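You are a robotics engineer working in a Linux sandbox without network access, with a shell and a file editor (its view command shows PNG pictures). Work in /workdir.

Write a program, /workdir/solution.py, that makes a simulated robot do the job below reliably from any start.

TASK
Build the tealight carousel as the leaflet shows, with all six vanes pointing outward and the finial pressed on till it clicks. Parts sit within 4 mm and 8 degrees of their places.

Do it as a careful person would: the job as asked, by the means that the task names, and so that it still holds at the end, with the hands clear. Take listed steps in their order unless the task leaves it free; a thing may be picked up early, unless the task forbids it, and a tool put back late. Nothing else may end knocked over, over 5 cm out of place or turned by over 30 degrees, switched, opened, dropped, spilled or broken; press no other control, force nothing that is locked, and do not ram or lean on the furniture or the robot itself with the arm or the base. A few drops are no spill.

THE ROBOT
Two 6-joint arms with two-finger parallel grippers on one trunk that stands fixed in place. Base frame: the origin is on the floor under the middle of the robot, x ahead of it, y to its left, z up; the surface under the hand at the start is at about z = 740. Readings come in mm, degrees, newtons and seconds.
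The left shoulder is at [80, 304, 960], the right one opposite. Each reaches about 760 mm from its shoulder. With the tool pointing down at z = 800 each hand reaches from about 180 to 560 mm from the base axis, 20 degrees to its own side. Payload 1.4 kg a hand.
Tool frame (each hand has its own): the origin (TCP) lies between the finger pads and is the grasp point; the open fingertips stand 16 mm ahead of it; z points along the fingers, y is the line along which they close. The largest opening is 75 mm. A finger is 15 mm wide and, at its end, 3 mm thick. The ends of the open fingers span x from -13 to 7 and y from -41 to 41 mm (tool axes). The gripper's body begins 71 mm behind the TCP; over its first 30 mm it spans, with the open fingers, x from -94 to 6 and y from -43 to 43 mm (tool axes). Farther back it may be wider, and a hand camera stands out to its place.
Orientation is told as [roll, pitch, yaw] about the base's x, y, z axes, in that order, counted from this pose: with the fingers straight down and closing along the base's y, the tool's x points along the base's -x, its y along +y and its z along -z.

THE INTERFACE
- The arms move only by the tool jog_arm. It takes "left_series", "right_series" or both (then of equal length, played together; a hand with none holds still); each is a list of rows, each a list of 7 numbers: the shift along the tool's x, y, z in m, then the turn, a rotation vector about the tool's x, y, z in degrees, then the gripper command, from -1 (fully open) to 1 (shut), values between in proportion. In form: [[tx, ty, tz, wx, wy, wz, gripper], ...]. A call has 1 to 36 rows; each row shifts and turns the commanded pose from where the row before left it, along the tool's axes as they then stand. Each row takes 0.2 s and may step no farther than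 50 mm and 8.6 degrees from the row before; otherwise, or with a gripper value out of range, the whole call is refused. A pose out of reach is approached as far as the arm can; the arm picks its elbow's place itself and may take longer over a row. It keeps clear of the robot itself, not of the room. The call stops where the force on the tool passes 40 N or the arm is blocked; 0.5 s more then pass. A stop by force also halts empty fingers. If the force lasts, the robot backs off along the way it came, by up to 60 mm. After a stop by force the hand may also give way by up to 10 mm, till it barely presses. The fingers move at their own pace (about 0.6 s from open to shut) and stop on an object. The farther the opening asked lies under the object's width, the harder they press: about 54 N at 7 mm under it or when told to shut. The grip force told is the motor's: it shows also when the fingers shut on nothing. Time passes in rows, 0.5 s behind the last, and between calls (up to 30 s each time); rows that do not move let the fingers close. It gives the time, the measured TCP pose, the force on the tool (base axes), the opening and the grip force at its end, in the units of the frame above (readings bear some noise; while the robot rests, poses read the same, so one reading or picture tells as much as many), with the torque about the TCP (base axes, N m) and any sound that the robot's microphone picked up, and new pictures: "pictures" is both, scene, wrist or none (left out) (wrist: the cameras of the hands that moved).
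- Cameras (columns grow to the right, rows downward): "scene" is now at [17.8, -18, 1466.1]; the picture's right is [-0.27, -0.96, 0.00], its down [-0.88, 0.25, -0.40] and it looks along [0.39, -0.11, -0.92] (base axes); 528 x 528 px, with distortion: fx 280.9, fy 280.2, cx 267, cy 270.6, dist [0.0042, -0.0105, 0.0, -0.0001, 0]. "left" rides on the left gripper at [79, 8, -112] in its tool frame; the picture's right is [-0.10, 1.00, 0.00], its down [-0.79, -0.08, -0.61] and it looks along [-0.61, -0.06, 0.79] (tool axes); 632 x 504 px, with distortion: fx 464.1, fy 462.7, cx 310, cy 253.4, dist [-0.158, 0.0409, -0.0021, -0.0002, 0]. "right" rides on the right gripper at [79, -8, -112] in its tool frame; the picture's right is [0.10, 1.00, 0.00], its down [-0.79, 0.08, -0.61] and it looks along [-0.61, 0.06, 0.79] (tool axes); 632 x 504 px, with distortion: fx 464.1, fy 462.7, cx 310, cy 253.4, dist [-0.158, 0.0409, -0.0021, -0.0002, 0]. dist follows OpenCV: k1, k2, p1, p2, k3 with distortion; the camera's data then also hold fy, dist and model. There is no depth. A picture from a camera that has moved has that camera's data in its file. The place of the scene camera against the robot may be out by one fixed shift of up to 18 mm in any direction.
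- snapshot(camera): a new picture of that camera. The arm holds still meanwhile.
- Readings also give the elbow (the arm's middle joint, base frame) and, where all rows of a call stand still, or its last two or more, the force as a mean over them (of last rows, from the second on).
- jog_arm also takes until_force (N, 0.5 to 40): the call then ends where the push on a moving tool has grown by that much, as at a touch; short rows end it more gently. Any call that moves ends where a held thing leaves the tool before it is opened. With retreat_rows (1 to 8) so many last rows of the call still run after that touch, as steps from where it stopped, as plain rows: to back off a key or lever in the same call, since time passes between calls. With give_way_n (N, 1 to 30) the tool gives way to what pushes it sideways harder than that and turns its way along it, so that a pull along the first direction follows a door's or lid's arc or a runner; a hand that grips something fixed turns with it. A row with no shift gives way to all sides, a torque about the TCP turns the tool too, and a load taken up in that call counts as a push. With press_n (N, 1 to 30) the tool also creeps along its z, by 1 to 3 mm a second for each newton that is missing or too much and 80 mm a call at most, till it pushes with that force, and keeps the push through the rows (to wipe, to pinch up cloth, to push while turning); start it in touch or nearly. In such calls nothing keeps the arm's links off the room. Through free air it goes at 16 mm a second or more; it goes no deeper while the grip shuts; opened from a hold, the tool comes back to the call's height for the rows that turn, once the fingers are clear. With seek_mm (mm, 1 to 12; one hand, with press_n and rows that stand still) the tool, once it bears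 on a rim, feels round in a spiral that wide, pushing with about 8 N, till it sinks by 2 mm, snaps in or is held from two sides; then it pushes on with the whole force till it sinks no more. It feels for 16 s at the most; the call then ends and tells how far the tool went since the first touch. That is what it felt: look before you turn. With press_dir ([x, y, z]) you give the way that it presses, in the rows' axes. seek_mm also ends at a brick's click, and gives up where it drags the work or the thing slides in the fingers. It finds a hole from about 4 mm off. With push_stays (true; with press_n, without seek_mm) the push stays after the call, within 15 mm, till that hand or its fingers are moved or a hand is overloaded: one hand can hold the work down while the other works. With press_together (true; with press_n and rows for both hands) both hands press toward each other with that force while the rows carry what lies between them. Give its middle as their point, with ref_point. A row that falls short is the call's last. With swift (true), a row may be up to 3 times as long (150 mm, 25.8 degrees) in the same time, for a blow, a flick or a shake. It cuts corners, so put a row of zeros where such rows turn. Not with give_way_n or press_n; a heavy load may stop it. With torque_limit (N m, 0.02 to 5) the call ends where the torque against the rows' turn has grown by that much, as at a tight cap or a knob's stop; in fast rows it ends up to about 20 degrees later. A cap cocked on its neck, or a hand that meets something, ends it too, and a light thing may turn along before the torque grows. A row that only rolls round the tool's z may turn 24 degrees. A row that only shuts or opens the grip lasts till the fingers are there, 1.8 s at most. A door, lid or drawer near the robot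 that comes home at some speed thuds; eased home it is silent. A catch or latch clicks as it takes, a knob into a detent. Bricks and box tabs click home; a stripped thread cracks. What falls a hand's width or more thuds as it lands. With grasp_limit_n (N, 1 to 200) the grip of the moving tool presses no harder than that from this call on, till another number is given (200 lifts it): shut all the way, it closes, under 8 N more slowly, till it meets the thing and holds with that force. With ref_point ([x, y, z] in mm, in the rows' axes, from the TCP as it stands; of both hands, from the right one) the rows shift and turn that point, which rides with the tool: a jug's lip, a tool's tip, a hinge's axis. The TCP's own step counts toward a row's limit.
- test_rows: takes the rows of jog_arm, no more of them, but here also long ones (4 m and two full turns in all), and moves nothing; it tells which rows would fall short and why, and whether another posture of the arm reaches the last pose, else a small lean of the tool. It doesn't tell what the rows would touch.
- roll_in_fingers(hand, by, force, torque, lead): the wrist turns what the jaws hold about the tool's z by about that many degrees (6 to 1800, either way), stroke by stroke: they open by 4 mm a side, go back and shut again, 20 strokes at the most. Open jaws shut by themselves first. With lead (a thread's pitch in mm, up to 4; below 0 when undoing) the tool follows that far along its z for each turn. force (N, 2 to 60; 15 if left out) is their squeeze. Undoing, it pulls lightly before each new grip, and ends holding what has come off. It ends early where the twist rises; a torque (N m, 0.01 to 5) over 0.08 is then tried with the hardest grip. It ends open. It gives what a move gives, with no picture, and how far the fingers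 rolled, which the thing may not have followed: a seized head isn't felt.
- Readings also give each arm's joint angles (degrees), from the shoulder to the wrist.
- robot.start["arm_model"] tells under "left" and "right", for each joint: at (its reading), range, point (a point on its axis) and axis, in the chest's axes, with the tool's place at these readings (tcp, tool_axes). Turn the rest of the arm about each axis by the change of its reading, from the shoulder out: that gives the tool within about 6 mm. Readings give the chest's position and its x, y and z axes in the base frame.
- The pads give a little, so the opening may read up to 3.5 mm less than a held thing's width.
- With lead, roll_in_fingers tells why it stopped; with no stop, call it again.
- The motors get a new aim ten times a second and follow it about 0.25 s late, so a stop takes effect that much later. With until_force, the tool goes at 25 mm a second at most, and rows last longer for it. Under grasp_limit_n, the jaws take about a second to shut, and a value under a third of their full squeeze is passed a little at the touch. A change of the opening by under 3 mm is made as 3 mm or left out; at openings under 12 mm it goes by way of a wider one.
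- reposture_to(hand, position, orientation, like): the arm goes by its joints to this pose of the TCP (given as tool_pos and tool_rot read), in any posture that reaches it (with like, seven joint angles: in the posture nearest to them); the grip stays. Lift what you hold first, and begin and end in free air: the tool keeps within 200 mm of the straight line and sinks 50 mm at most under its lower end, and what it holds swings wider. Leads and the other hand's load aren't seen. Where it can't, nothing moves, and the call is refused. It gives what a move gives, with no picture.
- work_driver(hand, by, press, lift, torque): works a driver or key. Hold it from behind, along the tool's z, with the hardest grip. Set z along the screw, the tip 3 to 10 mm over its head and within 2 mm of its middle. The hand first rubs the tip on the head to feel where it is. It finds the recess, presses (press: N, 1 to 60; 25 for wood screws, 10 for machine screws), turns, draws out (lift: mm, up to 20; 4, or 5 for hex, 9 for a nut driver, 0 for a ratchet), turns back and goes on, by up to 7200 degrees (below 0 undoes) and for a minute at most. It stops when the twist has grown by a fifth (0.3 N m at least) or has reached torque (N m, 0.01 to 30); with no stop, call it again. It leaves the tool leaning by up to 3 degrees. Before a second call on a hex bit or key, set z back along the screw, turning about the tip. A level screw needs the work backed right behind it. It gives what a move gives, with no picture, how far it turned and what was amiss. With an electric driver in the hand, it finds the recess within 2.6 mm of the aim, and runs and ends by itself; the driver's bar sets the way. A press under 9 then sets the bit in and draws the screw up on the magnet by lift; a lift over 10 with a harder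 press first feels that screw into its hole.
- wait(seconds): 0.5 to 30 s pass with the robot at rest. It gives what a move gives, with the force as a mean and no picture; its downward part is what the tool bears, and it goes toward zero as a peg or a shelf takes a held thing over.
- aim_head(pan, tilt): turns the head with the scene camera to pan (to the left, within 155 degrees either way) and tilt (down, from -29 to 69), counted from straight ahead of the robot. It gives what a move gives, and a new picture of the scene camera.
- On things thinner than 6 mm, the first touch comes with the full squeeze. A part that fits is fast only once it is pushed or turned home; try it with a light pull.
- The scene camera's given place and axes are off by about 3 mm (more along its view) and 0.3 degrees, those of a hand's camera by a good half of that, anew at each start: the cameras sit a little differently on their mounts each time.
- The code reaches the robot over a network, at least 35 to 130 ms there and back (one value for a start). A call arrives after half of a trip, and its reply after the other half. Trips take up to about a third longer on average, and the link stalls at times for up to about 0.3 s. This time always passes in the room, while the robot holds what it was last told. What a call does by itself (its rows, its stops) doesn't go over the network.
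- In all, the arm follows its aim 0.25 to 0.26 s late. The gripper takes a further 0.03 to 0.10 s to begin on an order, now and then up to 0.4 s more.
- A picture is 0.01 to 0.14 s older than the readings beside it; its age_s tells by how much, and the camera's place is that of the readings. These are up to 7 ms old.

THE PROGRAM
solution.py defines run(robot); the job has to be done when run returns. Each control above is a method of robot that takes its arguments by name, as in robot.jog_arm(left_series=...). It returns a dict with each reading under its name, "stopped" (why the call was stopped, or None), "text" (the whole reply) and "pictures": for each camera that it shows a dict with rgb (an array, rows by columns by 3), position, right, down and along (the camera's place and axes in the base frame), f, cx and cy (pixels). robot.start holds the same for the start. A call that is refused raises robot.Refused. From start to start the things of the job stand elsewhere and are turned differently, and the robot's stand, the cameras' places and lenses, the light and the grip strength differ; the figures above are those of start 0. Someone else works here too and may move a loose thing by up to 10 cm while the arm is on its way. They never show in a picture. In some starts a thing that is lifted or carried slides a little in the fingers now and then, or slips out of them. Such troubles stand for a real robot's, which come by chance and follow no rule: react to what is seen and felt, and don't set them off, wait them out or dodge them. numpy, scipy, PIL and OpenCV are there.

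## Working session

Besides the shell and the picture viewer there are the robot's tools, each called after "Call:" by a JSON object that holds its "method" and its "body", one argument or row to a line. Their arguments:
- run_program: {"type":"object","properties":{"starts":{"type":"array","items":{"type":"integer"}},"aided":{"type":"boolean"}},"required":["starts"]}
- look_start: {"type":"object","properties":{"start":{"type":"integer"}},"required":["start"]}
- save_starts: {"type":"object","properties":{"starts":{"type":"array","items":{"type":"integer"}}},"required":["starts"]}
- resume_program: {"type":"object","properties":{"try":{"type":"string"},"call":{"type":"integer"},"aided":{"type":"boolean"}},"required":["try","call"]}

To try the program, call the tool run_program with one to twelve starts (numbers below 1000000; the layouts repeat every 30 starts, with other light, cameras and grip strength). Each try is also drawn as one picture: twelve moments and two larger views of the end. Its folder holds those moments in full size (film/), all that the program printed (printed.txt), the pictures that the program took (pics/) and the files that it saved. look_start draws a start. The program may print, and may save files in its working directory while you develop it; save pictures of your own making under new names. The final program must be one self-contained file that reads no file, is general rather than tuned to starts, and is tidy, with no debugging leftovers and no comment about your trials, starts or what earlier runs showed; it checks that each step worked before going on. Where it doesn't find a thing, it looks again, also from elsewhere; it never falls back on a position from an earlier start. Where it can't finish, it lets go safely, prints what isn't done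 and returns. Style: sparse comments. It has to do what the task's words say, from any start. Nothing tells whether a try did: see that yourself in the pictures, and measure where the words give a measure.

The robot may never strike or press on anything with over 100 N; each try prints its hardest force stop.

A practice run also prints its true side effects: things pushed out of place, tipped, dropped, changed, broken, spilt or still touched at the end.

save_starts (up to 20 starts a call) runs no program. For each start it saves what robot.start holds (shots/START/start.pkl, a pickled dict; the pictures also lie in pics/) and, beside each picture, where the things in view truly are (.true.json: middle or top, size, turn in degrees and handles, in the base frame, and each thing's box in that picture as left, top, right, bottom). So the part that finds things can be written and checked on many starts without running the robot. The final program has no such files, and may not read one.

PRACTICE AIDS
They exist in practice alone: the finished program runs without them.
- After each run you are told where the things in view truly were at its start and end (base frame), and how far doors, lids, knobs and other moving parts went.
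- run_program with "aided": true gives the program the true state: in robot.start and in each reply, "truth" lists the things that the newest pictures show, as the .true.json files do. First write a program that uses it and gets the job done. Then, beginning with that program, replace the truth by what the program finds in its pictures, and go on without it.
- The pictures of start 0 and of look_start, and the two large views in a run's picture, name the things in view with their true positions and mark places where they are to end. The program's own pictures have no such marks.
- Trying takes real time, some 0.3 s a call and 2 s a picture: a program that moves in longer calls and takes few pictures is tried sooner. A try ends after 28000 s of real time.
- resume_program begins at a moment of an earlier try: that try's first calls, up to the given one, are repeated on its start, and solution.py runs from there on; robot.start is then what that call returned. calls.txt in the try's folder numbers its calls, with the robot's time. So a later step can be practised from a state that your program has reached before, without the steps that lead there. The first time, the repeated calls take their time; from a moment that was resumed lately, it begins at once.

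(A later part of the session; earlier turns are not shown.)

```bash
cd /workdir; sed -n 1,380p src/job.py
```

```text
HANDY = 25  # degrees left of the line from the right shoulder to the hub: there a vane is set in most easily
FINIAL_RIM = 10.9


class Grip:
    """How a kind of part is held: which point of the fingers meets it at what height, and from which sides."""

    def __init__(self, depths, height, width, leans, best, force=200, lift=30, hover=(70, 0), spare=26,
                 turns=range(0, 360, 10), offsets=(0,), sways=(0,)):
        self.width, self.force, self.lift, self.hover, self.opening = width, force, lift, hover, min(width + spare, 60)
        self.poses, self.costs = [], []
        for turn, lean, offset, sway, depth in itertools.product(turns, leans, offsets, sways, np.ravel(depths)):
            if depth + 0.3 * abs(sway) < 18:  # else the higher finger would miss the part
                pinch = shift(0, offset, height(lean) if callable(height) else height) @ pose(ry(sway))
                self.poses.append(pinch @ pointing(turn, lean) @ shift(0.3 * (10 - depth), 0, -depth))
                self.costs.append(0.4 * abs(lean - best) + 0.5 * abs(sway) + 2.2 * (depth - np.min(depths)))
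        self.poses, self.costs = np.array(self.poses), np.array(self.costs)

    def before(self, grasp, share=1.0):
        return shift(z=share * self.hover[1]) @ grasp @ shift(z=-share * self.hover[0])


def below(top):
    """The lowest grip on a long part that leaves its top clear of the gripper's body."""
    return lambda lean: top + 8 - 64 / math.cos(math.radians(lean))


GRIPS = {
    TEALIGHT: Grip(12, 13.8, 38, range(0, 45, 5), 10, force=25),
    TURNTABLE: Grip(2, below(PIN_TOP), 8.8, range(10, 65, 5), 15, lift=40),
    POST: Grip(2, 126, 14, range(10, 50, 5), 15, lift=40),
    BEAM: Grip((4, 6, 8, 10), 6, 26, range(-20, 45, 10), 10, hover=(50, 15), spare=15, turns=(-90, 90),
               offsets=(-30, -20, 20, 30), sways=range(-25, 26, 5)),
    HUB: Grip(7, 30, 22, range(0, 45, 5), 15),
    VANE: Grip(10, 13, 13, range(0, 45, 5), 15, lift=40, hover=(15, 45), turns=(0,)),
    FINIAL: Grip(7, 15, 19, range(10, 50, 5), 15),
}
PICKUPS = {
    **GRIPS,
    TURNTABLE: Grip(2, 125, 8.8, range(60, 85, 5), 60, lift=40),
    POST: Grip((11, 13), 126, 14, range(55, 85, 5), 60, lift=40),
    BEAM: Grip(range(4, 15, 2), 6, 26, range(-20, 45, 10), 10, hover=(50, 15), spare=11, turns=(-90, 90),
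               offsets=(-70, -50, -25, 25, 50, 70), sways=range(-25, 26, 5)),
    FINIAL: Grip((9, 11), 15, 19, range(55, 85, 5), 60),
}


def grip_for(part):
    lying = part.fallen and (part.kind is BEAM or tilt(part.pose) > 15)
    return (PICKUPS if lying else GRIPS)[part.kind]


def astride(beam, offset, tip, sway, turn):
    """A hand pose that closes across a beam, with the fingertips so far beyond and above a point of its axis."""
    along = beam[:3, 1] * np.sign(beam[1, 1])
    across = pose(rz(math.degrees(math.atan2(-along[0], along[1]))), beam[:3, 3] + offset * along)
    return across @ pose(ry(-sway) @ rz(turn) @ DOWN, (tip[0], 0, tip[1])) @ shift(z=-16)


class Seat:
    """Where a part belongs on another, the heights at which it has to pass a rim, and how it may be turned."""

    def __init__(self, kind, parent, local, gates, turns=range(0, 360, 10), guides=None, swing=None, tilts=(0,)):
        """Guides are the rods that make up the rim at each height; swing is the heading to leave the hub at."""
        self.kind, self.parent, self.local, self.gates = kind, parent, local, gates
        self.guides, self.swing = guides or {}, swing
        self.depth, self.middles = max(gates, default=0), {gate: np.array([0, 0, gate]) for gate in gates}
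        self.turns = np.array([pose(ry(by) @ rz(turn)) for by in tilts for turn in turns])

    @property
    def pose(self):
        return self.local if self.parent is None else self.parent.pose @ self.local

    def offset(self, part):
        return (inv(self.pose) @ part.pose)[:3, 3]

    def gauge(self, part):
        """Notes where the part has to be to pass each rim; rods that it already sits on don't count, as it drags them."""
        for gate, rods in self.guides.items():
            if all(self.offset(part)[2] > top + 2 for top in self.guides if self.guides[top] == rods):
                tips = [apply(inv(self.pose) @ rod.pose, (0, 0, BEAM_HEIGHT + gate)) for rod in rods]
                self.middles[gate] = np.r_[np.mean(tips, axis=0)[:2], gate]

    def rims(self):
        """Points that a camera should see while the part goes in."""
        centres = [(*self.offset(rod)[:2], gate) for gate, rods in self.guides.items() for rod in rods]
        centres = centres or [(0, 0, self.depth + self.kind.skin[:, 2].min())]
        return apply(self.pose, [rz(a) @ [14, 0, z] + at for at in centres for a in range(0, 360, 45) for z in (2, 12)])

    def swung(self, share=1.0):
        """The motion that turns the hub to its heading."""
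        hub = self.parent.pose
        return hub @ spin(share * wrap(self.swing - heading(hub))) @ inv(hub)


class Job:
    def __init__(self, robot):
        self.robot = robot
        self.arms = [Arm(robot, side) for side in ("left", "right")]
        self.arms[0].partner, self.arms[1].partner = self.arms[::-1]
        self.bench = Bench(self.arms)
        self.spots, self.shunned, self.doubted, self.unseen = [], [], [], []
        self.attempt, self.offers, self.random = 0, 0, np.random.default_rng(0)

    def note(self, *args):
        pass

    def travel(self, arm, goal):
        if np.abs(goal - arm.q).max() < 0.5:
            return
        path = Room(self.bench, arm).route(goal)
        if path is None:
            self.park(arm.partner)
            path = Room(self.bench, arm).route(goal)
        if path is None:
            raise Trouble(f"the {arm.side} arm finds no way")
        arm.follow(path)

    def visit(self, arm, goal):
        """Takes an empty hand to a posture from which it is to look."""
        self.travel(arm, goal)
        if arm.opening < WIDE_OPEN - 3:
            arm.fingers(WIDE_OPEN)

    def station(self, arm, inward, lean=10):
        """A posture high above the bench, swung so many degrees towards the other arm."""
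        swing = inward if arm.side == "right" else -inward
        place = arm.chain.foot + rz(swing) @ [235, 0, 0]
        return arm.chain.ik(pointing(swing, lean, (place[0], place[1], self.bench.height + 290)))

    def park(self, arm):
        goal = self.station(arm, -25)
        if np.abs(goal - arm.q).max() > 3:
            path = Room(self.bench, arm).route(goal)
            if path is None:
                raise Trouble(f"the {arm.side} arm finds no way back")
            arm.follow(path)

    def make_way(self, arm, poses):
        """Parks the other arm if it is near to these poses of the hand."""
        if Room(self.bench, arm).apart(*arm.balls(arm.joints_for(poses), WIDE_OPEN, arm.load())).min() < 35:
            self.park(arm.partner)

    def scan(self, arm, goal, doubtful=()):
        """Looks for missing parts from one posture, and returns the known ones that it saw; doubtful ones may be dropped."""
        bench = self.bench
        self.visit(arm, goal)
        fit = bench.look([arm], focus=doubtful)
        if bench.parts and not bench.sighted(fit, arm):
            return []
        seen = [part for part in bench.parts if bench.found(fit, part)]
        for part in doubtful:
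            if bench.missed(fit, part) and part.loose:
                bench.lose(part)
        bench.discover(arm, fit.views[0][0])
        return seen or bench.parts[:1]

    def stations(self):
        left, right = self.arms
        for lean, step in ((10, 0), (24, 12), (0, -12), (17, 6)):
            for arm, angles in ((right, (25, 0, -25, -48)), (left, (45, 20, -5))):
                for angle in angles:
                    yield arm, self.station(arm, angle + step, lean)

    def survey(self):
        """Looks over the bench with both hands until every part has been seen from two places."""
        bench, sure = self.bench, set()
        for number, (arm, goal) in enumerate(self.stations()):
            seen = self.scan(arm, goal, [part for part in bench.parts if part not in sure])
            if seen:
                sure.update(seen)
                bench.regauge(arm)
            self.note('survey', arm.side, goal[0], [k.name for k in self.bench.missing()], [p.kind.name for p in bench.parts if p not in sure])
            if not bench.missing() and (sure.issuperset(bench.parts) or number > 12):
                return bench.measure_area()
        raise Trouble("not found: " + ", ".join(kind.name for kind in bench.missing()))

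    def glance(self, arm, goal):
        try:
            self.scan(arm, goal)
        except Trouble:
            arm.resync(0)

    def search(self, near):
        """Looks for a lost part, first around the place where it was last known."""
        bench = self.bench
        ring = np.array([rz(a) @ [70, 0, 0] + [near[0], near[1], bench.height + 30] for a in range(0, 360, 45)])
        free = sorted((arm for arm in self.arms if not arm.held), key=lambda arm: np.linalg.norm(arm.pose[:3, 3] - near))
        eye = None
        for arm in free[:1] * 2 + free[::-1]:
            if not bench.missing():
                break
            self.park(arm.partner)
            goal = Room(bench, arm).viewpoint(ring, eye, (340, 420), 58)
            if goal is not None:
                self.glance(arm, goal)
                eye = arm.eye
        bench.dropped.update(bench.missing())
        for arm, goal in self.stations():
            if arm in free and bench.missing():
                self.glance(arm, goal)
        if bench.missing():
            raise Trouble("not found again: " + ", ".join(kind.name for kind in bench.missing()))

    def review(self, parts):
        """Looks at the parts from other sides until each has been found, and returns those that haven't."""
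        bench, eye = self.bench, None
        for arm in [arm for arm in self.arms if not arm.held] * 2:
            points = np.vstack([apply(part.pose, part.kind.sparse[::6]) for part in parts])
            goal = Room(bench, arm).viewpoint(points, arm.eye if eye is None else eye, (270, 340, 420))
            if goal is not None:
                self.visit(arm, goal)
                fit, eye = bench.look([arm], parts), arm.eye
                parts = [part for part in parts if not bench.found(fit, part)]
            if not parts:
                break
        return parts

    def ease(self, arm, poses):
        """The cost of each series of hand poses for the arm's joints; infinite where one is out of reach."""
        q = arm.joints_for(poses)
        margin = np.minimum(arm.chain.margin(q), arm.camera_gap(q) + 2).reshape(poses.shape[:-2]).min(0)
        q = q.reshape(*poses.shape[:-2], 6)
        strain = np.maximum(20 - margin, 0) + 0.7 * np.maximum(58 - q[..., 2].min(0), 0)
        return np.where(margin > 4, strain + 0.12 * (np.abs(q[0, ..., 5]) + np.abs(q[0, ..., 4] - 90)), np.inf)

    def clear(self, room, poses, opening):
        q = room.arm.joints_for(poses[:3])
        return room.clearance(np.vstack([q, (q[0] + q[1:]) / 2]), opening).min()

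    def placings(self, seat, grasps):
        """For each turn in the seat and each grasp: the hand's pose when seated, hovering, drawn back and swung round."""
        seated = (seat.pose @ seat.turns)[:, None] @ grasps
        poses = [seated, shift(z=seat.depth + 24) @ seated, seated @ shift(z=-40)]
        return np.array(poses if seat.swing is None else poses + [seat.swung() @ T for T in poses[::2]])

    def choose_grasp(self, part, seat, at=None):
        """The cost, arm and grasp that suit both the part's place and its seat best, or None."""
        grip, options = grip_for(part) if at is None else GRIPS[part.kind], []
        grasps = (part.pose if at is None else at) @ grip.poses
        picks = np.array([grasps, shift(z=grip.lift) @ grasps, grip.before(grasps)])
        shunned = sum(20 * (np.linalg.norm((grasps - T)[:, :3] * [40, 40, 40, 1], axis=(1, 2)) < 18) for T in self.shunned)
        for arm in self.arms:
            costs = self.ease(arm, picks) + grip.costs + shunned + 3 * max(self.attempt - 1, 0) * self.random.random(len(grasps))
            usable = np.nonzero(np.isfinite(costs))[0]
            if len(usable):
                places = self.placings(seat, grip.poses[usable])
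                totals = self.ease(arm, places) + costs[usable]
                room = Room(self.bench, arm, [part], alone=True)
                options += [(totals[t, k], room, usable[k], places[:, t, k]) for t, k in zip(*np.nonzero(np.isfinite(totals)))]
        best, gaps, tried = None, {}, 0
        for cost, room, k, places in sorted(options, key=lambda option: option[0]):
            if tried > 250 or (best and best[0] < cost):
                break
            if (room, k) not in gaps:
                gaps[room, k] = self.clear(room, picks[:, k], grip.opening)
            if gaps[room, k] > 0:
                tried += 1
                gap = min(gaps[room, k], self.clear(room, places, grip.width + 12))
                if gap > 0 and (best is None or cost + 2 * max(6 - gap, 0) < best[0]):
                    best = cost + 2 * max(6 - gap, 0), room.arm, grip.poses[k]
        return best

    def choose_turn(self, arm, seat):
        """The cost, turn in the seat and hand poses that suit the held part best, or None."""
        places = self.placings(seat, inv(arm.held.local)[None])[:, :, 0]
        costs, room = np.minimum(self.ease(arm, places), 100), Room(self.bench, arm, alone=True)
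        margins = arm.chain.margin(arm.joints_for(places).reshape(len(places), -1, 6)).min(0)
        options = []
        for k in np.nonzero(margins > -2)[0]:
            gap = self.clear(room, places[:, k], arm.opening + 12)
            if gap > -6:
                options.append((costs[k] + 3 * max(8 - gap, 0) + 5 * max(4 - margins[k], 0), seat.turns[k], places[:, k]))
        return min(options, key=lambda option: option[0], default=None)

    def halts(self, seat):
        """Free places on the bench where a part for the seat can be set down and gripped anew."""
        kind, bench, turns = seat.kind, self.bench, [heading(turn) for turn in seat.turns]
        if kind.holder:
            taken = [part.pose[:2, 3] for part in bench.all(kind) if part.loose]
            free = [holder for holder in bench.all(kind.holder) if all(math.dist(holder.pose[:2, 3], at) > 10 for at in taken)]
            gates, tilts = {VANE: ([15.6], [0]), BEAM: ([], range(-16, 17, 8))}.get(kind, ([14], [0]))
            return [Seat(kind, holder, np.eye(4), gates, turns, tilts=tilts) for holder in free]
        level = [spot for spot in self.spots if abs(spot[2, 3] - bench.height - kind.standing[2, 3]) < 4]
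        return [Seat(kind, None, spot, [], turns) for spot in level if bench.vacant(kind, spot, 0)]

    def detour(self, part, seat):
        """Sets a part down where it can be gripped in a way that suits the seat; tells if there is such a place."""
        options = []
        for halt in self.halts(seat):
            first = self.choose_turn(part.parent, halt) if part.held else self.choose_grasp(part, halt)
            second = first and self.choose_grasp(part, seat, halt.pose)
            if second:
                options.append((first[0] + second[0], first, halt))
        if options:
            _, first, halt = min(options, key=lambda option: option[0])
            self.place(part.parent if part.held else self.lift(self.grab(part, *first[1:])), halt)
        return bool(options)

    def fetch(self, seat):
        """Has a part ready in a hand for the seat, and returns that arm."""
        for arm in self.arms:
            if arm.held and not ((self.offers > 2 or not self.choose_turn(arm, seat)) and self.detour(arm.held, seat)):
                return arm
        for _ in range(2):
            loose = [part for part in self.bench.all(seat.kind) if part.loose]
            choices = [(*choice, part) for part in loose for choice in [self.choose_grasp(part, seat)] if choice]
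            if choices:
                _, arm, grasp, part = min(choices, key=lambda choice: choice[0])
                return self.lift(self.grab(part, arm, grasp))
            if not any(self.detour(part, seat) for part in loose):
                break
        if seat.kind is BEAM and loose and self.bench.all(BEAM.holder):
            (self.rake if tilt(loose[0].pose) < 20 else self.tip_over)(loose[0])
        raise Trouble(f"the {seat.kind.name} can't be reached")

    def rake(self, beam):
        """Draws one end of a fallen beam nearer with the shut fingers."""
        options = []
        for offset, sway, turn, stroke in itertools.product((-80, -60, 60, 80), range(0, 50, 5), (-90, 90), (22, 32, 42)):
            start, end = (astride(beam.pose, offset, (x + 0.17 * sway, 5), sway, turn) for x in (20, 20 - stroke))
            options.append((0.4 * sway - stroke, [start, shift(z=45) @ start, shift(z=2) @ end, shift(z=45) @ end]))
        arm, (_, _, end, away) = self.reach_for(beam, options, 0)
        arm.line(end, pace=4, free=False)
        arm.line(away, pace=8)
        self.bench.lose(beam)

    def tip_over(self, beam):
        """Pinches a beam that has fallen on edge, and sets it on its risers so far aslant that it tips flat."""
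        options, risers = [], self.bench.all(BEAM.holder)[0].pose
        for offset, sway, turn, depth in itertools.product((-70, -25, 0, 25, 70), range(10, 50, 5), (-90, 90), (0, 3, 6)):
            start = astride(beam.pose @ shift(z=6), offset, (0, 0), sway, turn) @ shift(z=depth)
            end = astride(risers, offset, (0, 17), 38, turn) @ shift(z=depth)
            poses = [start, shift(z=20) @ start @ shift(z=-25), shift(z=45) @ start, shift(z=35) @ end, end]
            options.append((0.2 * abs(offset) + 0.3 * abs(sway - 25) - 3 * depth, poses))
        arm, (_, _, up, over, end) = self.reach_for(beam, options, 38)
        arm.fingers(0)
        for goal in (up, over, end):
            arm.line(goal, pace=6)
        arm.fingers(38)
        arm.line(shift(z=20) @ end @ shift(z=-35), pace=8)
        self.bench.lose(beam)

    def reach_for(self, part, options, opening):
        """Picks the best of some costed series of hand poses, and goes by way of its second pose to its first."""
        arm = min(self.arms, key=lambda arm: np.linalg.norm(arm.chain.foot - part.pose[:3, 3]))
        room, series = Room(self.bench, arm, [part], alone=True), np.array([poses for _, poses in options])
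        costs = self.ease(arm, series.swapaxes(0, 1)) + [cost + 2 * self.attempt * self.random.random() for cost, _ in options]
        self.note('RAKE', np.isfinite(costs).sum(), tilt(part.pose))
        for poses in series[np.argsort(costs)[:np.isfinite(costs).sum()]]:
            if room.clearance(arm.joints_for(poses), opening).min() > 0:
                self.make_way(arm, poses)
                arm.fingers(opening)
                self.travel(arm, arm.joints_for(poses[1]))
                before = part.pose[:3, 3]
                self.check(arm, part)
                start, back = shift(*part.pose[:3, 3] - before) @ poses[:2]
                arm.reach(start, back, 2)
                return arm, poses
        raise Trouble(f"the {part.kind.name} is out of reach")

    def check(self, arm, part):
        """Looks at a part that is about to be gripped."""
        fit = self.bench.look([arm], focus=[part])
        self.bench.refind(fit)
        if part.loose and part in self.bench.parts and self.bench.missed(fit, part):
            self.bench.part_from_holder(part)
            self.bench.lose(part)
        if part not in self.bench.parts or self.bench.missed(fit, part):
            raise Trouble(f"the {part.kind.name} is not where it was")
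        if self.bench.astray(fit, 0.55):
            raise Trouble(f"the {arm.side} hand has lost its bearings")

    def grab(self, part, arm, grasp):
        grip = grip_for(part)
        self.note('GRASP', part.kind.name, arm.side, tilt(grasp @ pose(DOWN)), heading(part.pose @ grasp @ pose(DOWN)))
        self.shunned.append(part.pose @ grasp)
        arm.fingers(grip.opening)
        self.make_way(arm, np.array([part.pose @ grasp, shift(z=grip.lift) @ part.pose @ grasp, grip.before(part.pose @ grasp)]))
        self.travel(arm, arm.joints_for(grip.before(part.pose @ grasp)))
```

```bash
cd /workdir; sed -n 380,740p src/job.py
```

```text
        self.travel(arm, arm.joints_for(grip.before(part.pose @ grasp)))
        self.check(arm, part)
        arm.line(grip.before(part.pose @ grasp, 0.4))
        self.check(arm, part)
        for _ in range(4):
            free = arm.reach(part.pose @ grasp, grip.before(part.pose @ grasp, 0.35), 1.6)
            self.check(arm, part)
            miss = (arm.pose - part.pose @ grasp)[:3, 3]
            there = np.linalg.norm(miss) < 3 and miss[2] > -2
            if there or not free:
                break
        if not there:
            raise Trouble(f"the hand doesn't get to the {part.kind.name}")
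        local, place = inv(arm.pose) @ part.pose, shift(*part.pose[:3, 3]) @ spin(heading(part.pose))
        arm.fingers(0, grasp_limit_n=grip.force)
        self.note('opening', arm.opening, miss)
        if not arm.holds(part) or arm.opening > grip.width + 5:
            raise Trouble(f"the fingers missed the {part.kind.name}")
        self.shunned, self.offers = [], 0
        if part.loose and not part.kind.holder:
            self.spots.append(place)
        self.bench.part_from_holder(part)
        local[1, 3] -= apply(local, grasp[:3, 3])[1]
        arm.held = part
        part.attach(arm, local)
        return arm

    def lift(self, arm):
        arm.line(shift(z=GRIPS[arm.held.kind].lift) @ arm.pose, pace=6)
        self.bench.look([arm])
        return arm

    def watch(self, arm, points, poses):
        """Brings the other hand's camera to where it sees the points from the side, clear of these hand poses."""
        other = arm.partner
        goal = Room(self.bench, other, ahead=arm.joints_for(poses)).viewpoint(points, arm.eye)
        if goal is None:
            return [arm]
        if np.abs(goal - other.q).max() > 3:
            self.visit(other, goal)
        return [arm, other]

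    def hand_at(self, arm, seat, turn, offset):
        return seat.pose @ shift(*offset) @ turn @ inv(arm.held.local)

    def inspect(self, eyes, seat, touched=False):
        fit = self.bench.look(eyes, self.bench.frame_parts() if touched else (), [seat.parent] if seat.parent else [])
        if seat.parent and self.bench.missed(fit, seat.parent):
            self.doubted = [seat.parent]
            raise Trouble(f"the {seat.parent.kind.name} is not where it was")

    def place(self, arm, seat):
        part, choice = arm.held, self.choose_turn(arm, seat)
        self.offers += 1
        if not choice:
            raise Trouble(f"the {part.kind.name}'s seat is out of reach")
        _, turn, poses = choice
        self.make_way(arm, poses)
        self.travel(arm, arm.joints_for(shift(z=4) @ poses[1]))
        foot = part.kind.sparse[np.linalg.norm(part.kind.sparse, axis=1) < 25]
        eyes = self.watch(arm, np.vstack([seat.rims(), apply(part.pose, foot)]), poses)
        self.inspect(eyes, seat)
        self.note('hover', offset_of(part, seat), len(eyes))
        try:
            self.insert(arm, seat, turn, eyes)
        except Trouble:
            if not arm.snapped:
                raise
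        self.let_go(arm, seat, turn, eyes)
        if part.seated and part.kind is not FINIAL:
            self.reseat(part, seat.swing)
        return part

    def reseat(self, part, swing):
        """Looks again at a part that seems to sit high or aslant, and pushes it home if it does."""
        for _ in range(2):
            if part.askew and not self.review([part]) and part.askew:
                self.take_again([part], swing, push=True)

    def look_over(self):
        """Looks at all that has been built, and reseats the small parts that have been jolted."""
        seated = [part for part in self.bench.parts if part.seated]
        self.unseen = self.review(seated) if seated else []
        for part in seated:
            if part.kind in (TEALIGHT, VANE):
                self.reseat(part, heading(part.parent.pose) if part.kind is VANE else None)

    def insert(self, arm, seat, turn, eyes):
        """Taps the part lightly on each rim, correcting by sight, until it has slipped past; then lowers it home."""
        part, taps, plunge, arm.snapped = arm.held, 0, 3.5, False

        def hand(offset):
            return self.hand_at(arm, seat, turn, offset)

        seat.gauge(part)
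        while True:
            height = seat.offset(part)[2]
            ahead = [gate for gate in seat.gates if height > gate - 1.6]
            if not ahead:
                break
            if taps > 6 + 3 * len(seat.gates):
                raise Trouble(f"the {part.kind.name} doesn't go in")
            gate = ahead[0]
            room = min([23] + [passed - gate - 7 for passed in seat.gates if passed > gate])
            if gate < seat.depth and height > gate + room:
                self.sink(arm, seat, turn, seat.middles[gate] + [0, 0, room - 4])
                self.inspect(eyes, seat, True)
                seat.gauge(part)
            arm.reach(hand(seat.middles[gate] + [0, 0, 6]), hand(seat.middles[gate] + [0, 0, room]), 1.3, part.local[:3, 3], 3)
            self.inspect(eyes, seat, height < gate + 3 or gate < seat.depth)
            seat.gauge(part)
            self.note('poised', gate, offset_of(part, seat), seat.middles[gate])
            aim = seat.middles[gate] + rz(137 * taps) @ [0.6 * (taps > len(seat.gates)), 0, 0]
            arm.approach(hand(aim), hand(aim + [0, 0, 14]), part.local[:3, 3], True, plunge / 14)
            self.note('tap', seat.offset(part) - aim, arm.force)
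            self.inspect(eyes, seat, True)
            self.note('seen', gate, offset_of(part, seat), seat.middles[gate])
            taps, plunge = taps + 1, min(plunge + 1.5, 7) if seat.offset(part)[2] > gate + 0.7 else max(plunge - 0.5, 3.5)
        snaps = part.kind is FINIAL and seat.parent is not None
        for push in (1.5, 4, 7):
            self.sink(arm, seat, turn, (0, 0, 0), push)
            self.inspect(eyes, seat, True)
            self.note('sunk', offset_of(part, seat))
            if seat.offset(part)[2] < (4.5 if snaps else 1.5):
                break
        else:
            if seat.offset(part)[2] > 0.6 * min(seat.gates, default=8):
                raise Trouble(f"the {part.kind.name} doesn't go home")
        if snaps:
            if not arm.snapped and not arm.press(part.local[:3, 3], range(8, 45, 4)):
                raise Trouble("the finial doesn't click")
            self.bench.look(eyes, self.bench.frame_parts())

    def sink(self, arm, seat, turn, goal, push=0.0):
        """Lowers the part in steps as long as it follows, aiming at last so far below the goal."""
        part = arm.held
        for _ in range(14):
            before = seat.offset(part)[2]
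            arm.line(self.hand_at(arm, seat, turn, (*goal[:2], max(before - 8, goal[2]) - push)), pace=3, free=False)
            now = seat.offset(part)
            self.note('sink', now, arm.force)
            if now[2] < goal[2] + 1 or now[2] > before - 1:
                break

    def upright(self, swing):
        """The hub's pose at a heading when the frame doesn't lean."""
        base = self.bench.all(BASE)[0].pose
        return base @ shift(z=HOLE_FLOOR + SHOULDER) @ spin(swing - heading(base))

    def square(self, swing):
        """The nearest heading of the hub at which its spokes lie as the leaflet shows them."""
        return swing + wrap(heading(self.bench.all(BASE)[0].pose) + 30 - swing, 60)

    def drift(self):
        """How far the turntable has been dragged round from the way that the leaflet shows it."""
        return wrap(heading(self.bench.all(TURNTABLE)[0].pose) - heading(self.bench.axes), 120)

    def trim(self, hub):
        """The heading to turn the hub to by the finial, which takes the turntable along."""
        now = heading(hub.pose)
        return now + np.clip(self.square(now - self.drift()) - now, -30, 30)

    def stray(self, hub, swing):
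        """How far the hub has to go sideways and to turn to stand upright at a heading."""
        return (self.upright(swing) - hub.pose)[:3, 3] * [1, 1, 0], wrap(swing - heading(hub.pose))

    def steer(self, arm, seat, eyes):
        """With a part held in the hub, turns the hub to its heading and stands the frame upright."""
        hub = seat.parent
        for _ in range(4):
            lean, by = self.stray(hub, seat.swing)
            self.note('STEER', lean, by, offset_of(arm.held, seat), truly(self.robot))
            if seat.kind is VANE:
                lean[2] = 1 - seat.offset(arm.held)[2]  # a vane that bears on the hub would tip it
            if np.linalg.norm(lean[:2]) < 2 and lean[2] > -1.3 and abs(by) < 2:
                return
            centre = hub.pose[:3, 3]
            righting = pose((self.upright(seat.swing) @ inv(hub.pose @ spin(by)))[:3, :3], centre + lean) @ shift(*-centre)
            poses = [righting @ seat.swung(share) @ arm.pose for share in np.linspace(0, 1, int(abs(by) / 10) + 2)[1:]]
            arm.follow(arm.joints_for(np.array(poses)), pace=6, free=False)
            self.bench.repose(hub, hub.local @ spin(by))
            if self.bench.missed(self.bench.look(eyes, self.bench.frame_parts()), hub):
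                return

    def let_go(self, arm, seat, turn, eyes):
        part, bench = arm.held, self.bench
        if seat.swing is not None:
            with contextlib.suppress(Trouble):
                self.steer(arm, seat, eyes)
        arm.held = None
        part.attach(seat.parent, seat.local @ spin(heading(turn)))
        if part.seated and seat.parent.kind not in KINDS:
            part.attach(None, part.pose)
        arm.fingers(arm.opening + 14)
        arm.line(arm.pose @ shift(z=-40), pace=8)
        fit = bench.look(eyes, [part, *(bench.frame_parts() if part.wobbly else ())])
        self.note('END', offset_of(part, seat), fit.match(part), truly(self.robot))
        if not bench.found(fit, part) and self.review([part]):
            bench.lose(part)
            raise Trouble(f"the {part.kind.name} has left its seat")

    def take_again(self, parts, swing, push=False):
        """Grips the handiest of some seated parts anew, to push it home or to steer the hub with it."""
        options = []
        for part in parts:
            seat = Seat(part.kind, part.parent, shift(*part.home) @ spin(heading(part.local)), [], (0,), swing=swing)
            choice = self.choose_grasp(part, seat)
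            options += [(*choice, part, seat)] if choice else []
        self.note('AGAIN', [part.kind.name for part in parts], len(options), swing)
        if options:
            _, arm, grasp, part, seat = min(options, key=lambda option: option[0])
            poses = self.placings(seat, grasp[None])[:, 0, 0]
            self.make_way(arm, poses)
            self.travel(arm, arm.joints_for(GRIPS[part.kind].before(part.pose @ grasp)))
            eyes = self.watch(arm, seat.rims(), poses)
            self.grab(part, arm, grasp)
            if push:
                self.insert(arm, seat, np.eye(4), eyes)
            self.let_go(arm, seat, np.eye(4), eyes)

    def withdraw(self):
        """Gets both hands clear of the parts after a step has gone wrong."""
        for arm in self.arms:
            if arm.held and not arm.holds(arm.held):
                self.bench.lose(arm.held)
            if not arm.held and arm.grip > 0.9:
                arm.fingers(arm.opening + 16)
            for _ in range(5):
                if Room(self.bench, arm, alone=True).gaps(arm.q, load=arm.load())[0, 0] > 20:
                    break
                arm.line(shift(z=25) @ arm.pose if arm.held else shift(z=10) @ arm.pose @ shift(z=-25), pace=6)

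    def recover(self):
        self.withdraw()
        doubted, self.doubted = self.doubted, []
        if doubted:
            self.review(doubted)
        if self.bench.missing():
            self.search(self.bench.lost_at)
            if any(part.fallen for part in self.bench.parts) and not any(arm.held for arm in self.arms):
                self.look_over()

    def persist(self, step, *args):
        """Does a step, starting it afresh whenever it goes wrong."""
        for self.attempt in range(9):
            try:
                if self.attempt:
                    self.recover()
                return step(*args)
            except (Trouble, self.robot.Refused) as trouble:
                self.note('TROUBLE', trouble)
                last = trouble
        raise last

    def fit(self, seat):
        return self.place(self.fetch(seat), seat)

    def fit_vane(self, hub, handy):
        """Sets a vane in the free socket that lies nearest to the handy bearing, and swings the next socket there."""
        vanes = [vane for vane in self.bench.all(VANE) if vane.seated]
        free = [turn for turn in range(0, 360, 60) if all(abs(wrap(heading(vane.local) - turn)) > 30 for vane in vanes)]
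        if not free:
            return
        turn = min(free, key=lambda turn: abs(wrap(heading(hub.pose) + turn + 10 - handy)))
        off = wrap(heading(hub.pose) + turn - handy)
        if vanes and abs(off) > (10 if self.attempt > 1 else 30) and not any(arm.held for arm in self.arms):
            return self.take_again(vanes, heading(hub.pose) - np.clip(off, -45, 45))
        swing = handy - turn - 60 if len(free) > 1 else self.square(handy - turn - 22 - self.drift()) + self.drift()
        self.fit(Seat(VANE, hub, spin(turn) @ shift(SOCKET_RADIUS, 0, SOCKET_TOP), [15.6], (0,), swing=swing))

    def verify(self, hub, finial):
        """Looks the carousel over with the hands clear, and rights it by the finial if it leans."""
        for again in (True, True, False):
            for arm in self.arms:
                self.park(arm)
            self.look_over()
            swing = self.trim(hub)
            lean, by = self.stray(hub, swing)
            self.note('VERIFY', lean, by, self.drift(), [p.kind.name for p in self.unseen], [p.kind.name for p in self.bench.parts if p.seated and p.askew], truly(self.robot))
            if not again or (np.linalg.norm(lean) < 3 and abs(by) < 5):
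                break
            self.take_again([finial], swing)

    def put_back(self, arm):
        """Sets a held part down in a free holder or on a place that it came from."""
        halts = self.halts(Seat(arm.held.kind, None, np.eye(4), [], range(0, 360, arm.held.kind.period or 10)))
        halts = [halt for halt in halts if self.choose_turn(arm, halt)]
        if halts:
            self.place(arm, halts[0])

    def lay_down(self, arm):
        """Lowers a held part to a bare piece of the bench and lets go of it."""
        bench, room = self.bench, Room(self.bench, arm, alone=True)
        low, high = bench.extent
        spots = apply(bench.axes, self.random.uniform(low, high, (300, 3)))
        poses = np.tile(arm.pose, (len(spots), 1, 1))
        poses[:, :3, 3] = spots
        poses[:, 2, 3] = bench.height + 1 + arm.pose[2, 3] - apply(arm.pose, arm.load())[:, 2].min()
        q = arm.joints_for(poses)
        best = poses[np.argmax(np.minimum(room.gaps(q, load=arm.load())[:, 0], 4 * arm.chain.margin(q)))]
        self.travel(arm, arm.joints_for(shift(z=60) @ best))
        arm.line(best, pace=5, free=False)
        part, arm.held = arm.held, None
        part.attach(None, part.pose)
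        arm.fingers(arm.opening + 14)
        arm.line(shift(z=60) @ arm.pose, pace=8)

    def finish(self):
        """Lets go of whatever is still held, and clears the hands."""
        for arm in self.arms:
            for step in (self.put_back, self.lay_down, self.park, self.park):
                with contextlib.suppress(Trouble, self.robot.Refused):
                    self.withdraw()
                    if arm.held or step == self.park:
                        step(arm)

    def undone(self):
        """What is left to do."""
        notes = []
        for kind in KINDS[1:]:
            good = [part for part in self.bench.all(kind) if part.seated and not part.askew and part not in self.unseen]
            if len(good) < kind.count:
                notes.append(f"{kind.name}: {len(good)} of {kind.count} in place")
        return notes

    def build(self):
        """Follows the leaflet."""
        if not self.bench.parts:  # dev
            self.survey()
        bench = self.bench
        base = bench.all(BASE)[0]

        def put(kind, parent, local, *args, **options):
            self.note('STEP', kind.name)
            for part in bench.all(kind):  # dev
                if part.seated and np.allclose(part.home, local[:3, 3], atol=1):  # dev
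                    return part  # dev
            return self.persist(self.fit, Seat(kind, parent, local, *args, **options))

        for x, y in sorted(RINGS, key=lambda at: -apply(base.pose, (*at, 0))[0]):
            put(TEALIGHT, base, shift(x, y, SLAB), [6.2])
        turns = heading(bench.axes) - heading(base.pose) + np.arange(0, 360, 120)
        turntable = put(TURNTABLE, base, shift(z=HOLE_FLOOR), [14], turns)
        sides = sorted((-POST_SPAN, POST_SPAN), key=lambda y: apply(base.pose, (0, y, 0))[1])
        posts = [put(POST, base, shift(0, y, HOLE_FLOOR), [14]) for y in sides]
        guides = {PIN_TOP - BEAM_HEIGHT: [turntable], SHOULDER - BEAM_HEIGHT: [turntable], TENON: posts}
        put(BEAM, base, shift(z=HOLE_FLOOR + BEAM_HEIGHT), list(guides), (0, 180), guides)
        x, y, _ = base.pose[:3, 3] - self.arms[1].chain.foot
        handy = math.degrees(math.atan2(y, x)) + HANDY
        turns = handy - heading(turntable.pose) + np.arange(0, 360, 60)
        hub = put(HUB, turntable, shift(z=SHOULDER), [PIN_TOP - SHOULDER], turns)
        self.note('STEP', 'vanes')
        for _ in range(14):
            self.persist(self.fit_vane, hub, handy)
        if not all(vane.seated for vane in bench.all(VANE)):
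            raise Trouble("the free sockets can't be brought within reach")
        finial = put(FINIAL, hub, shift(z=HUB_HEIGHT), [FINIAL_RIM], swing=self.trim(hub))
        self.note('STEP', 'last look')
        self.persist(self.verify, hub, finial)
```

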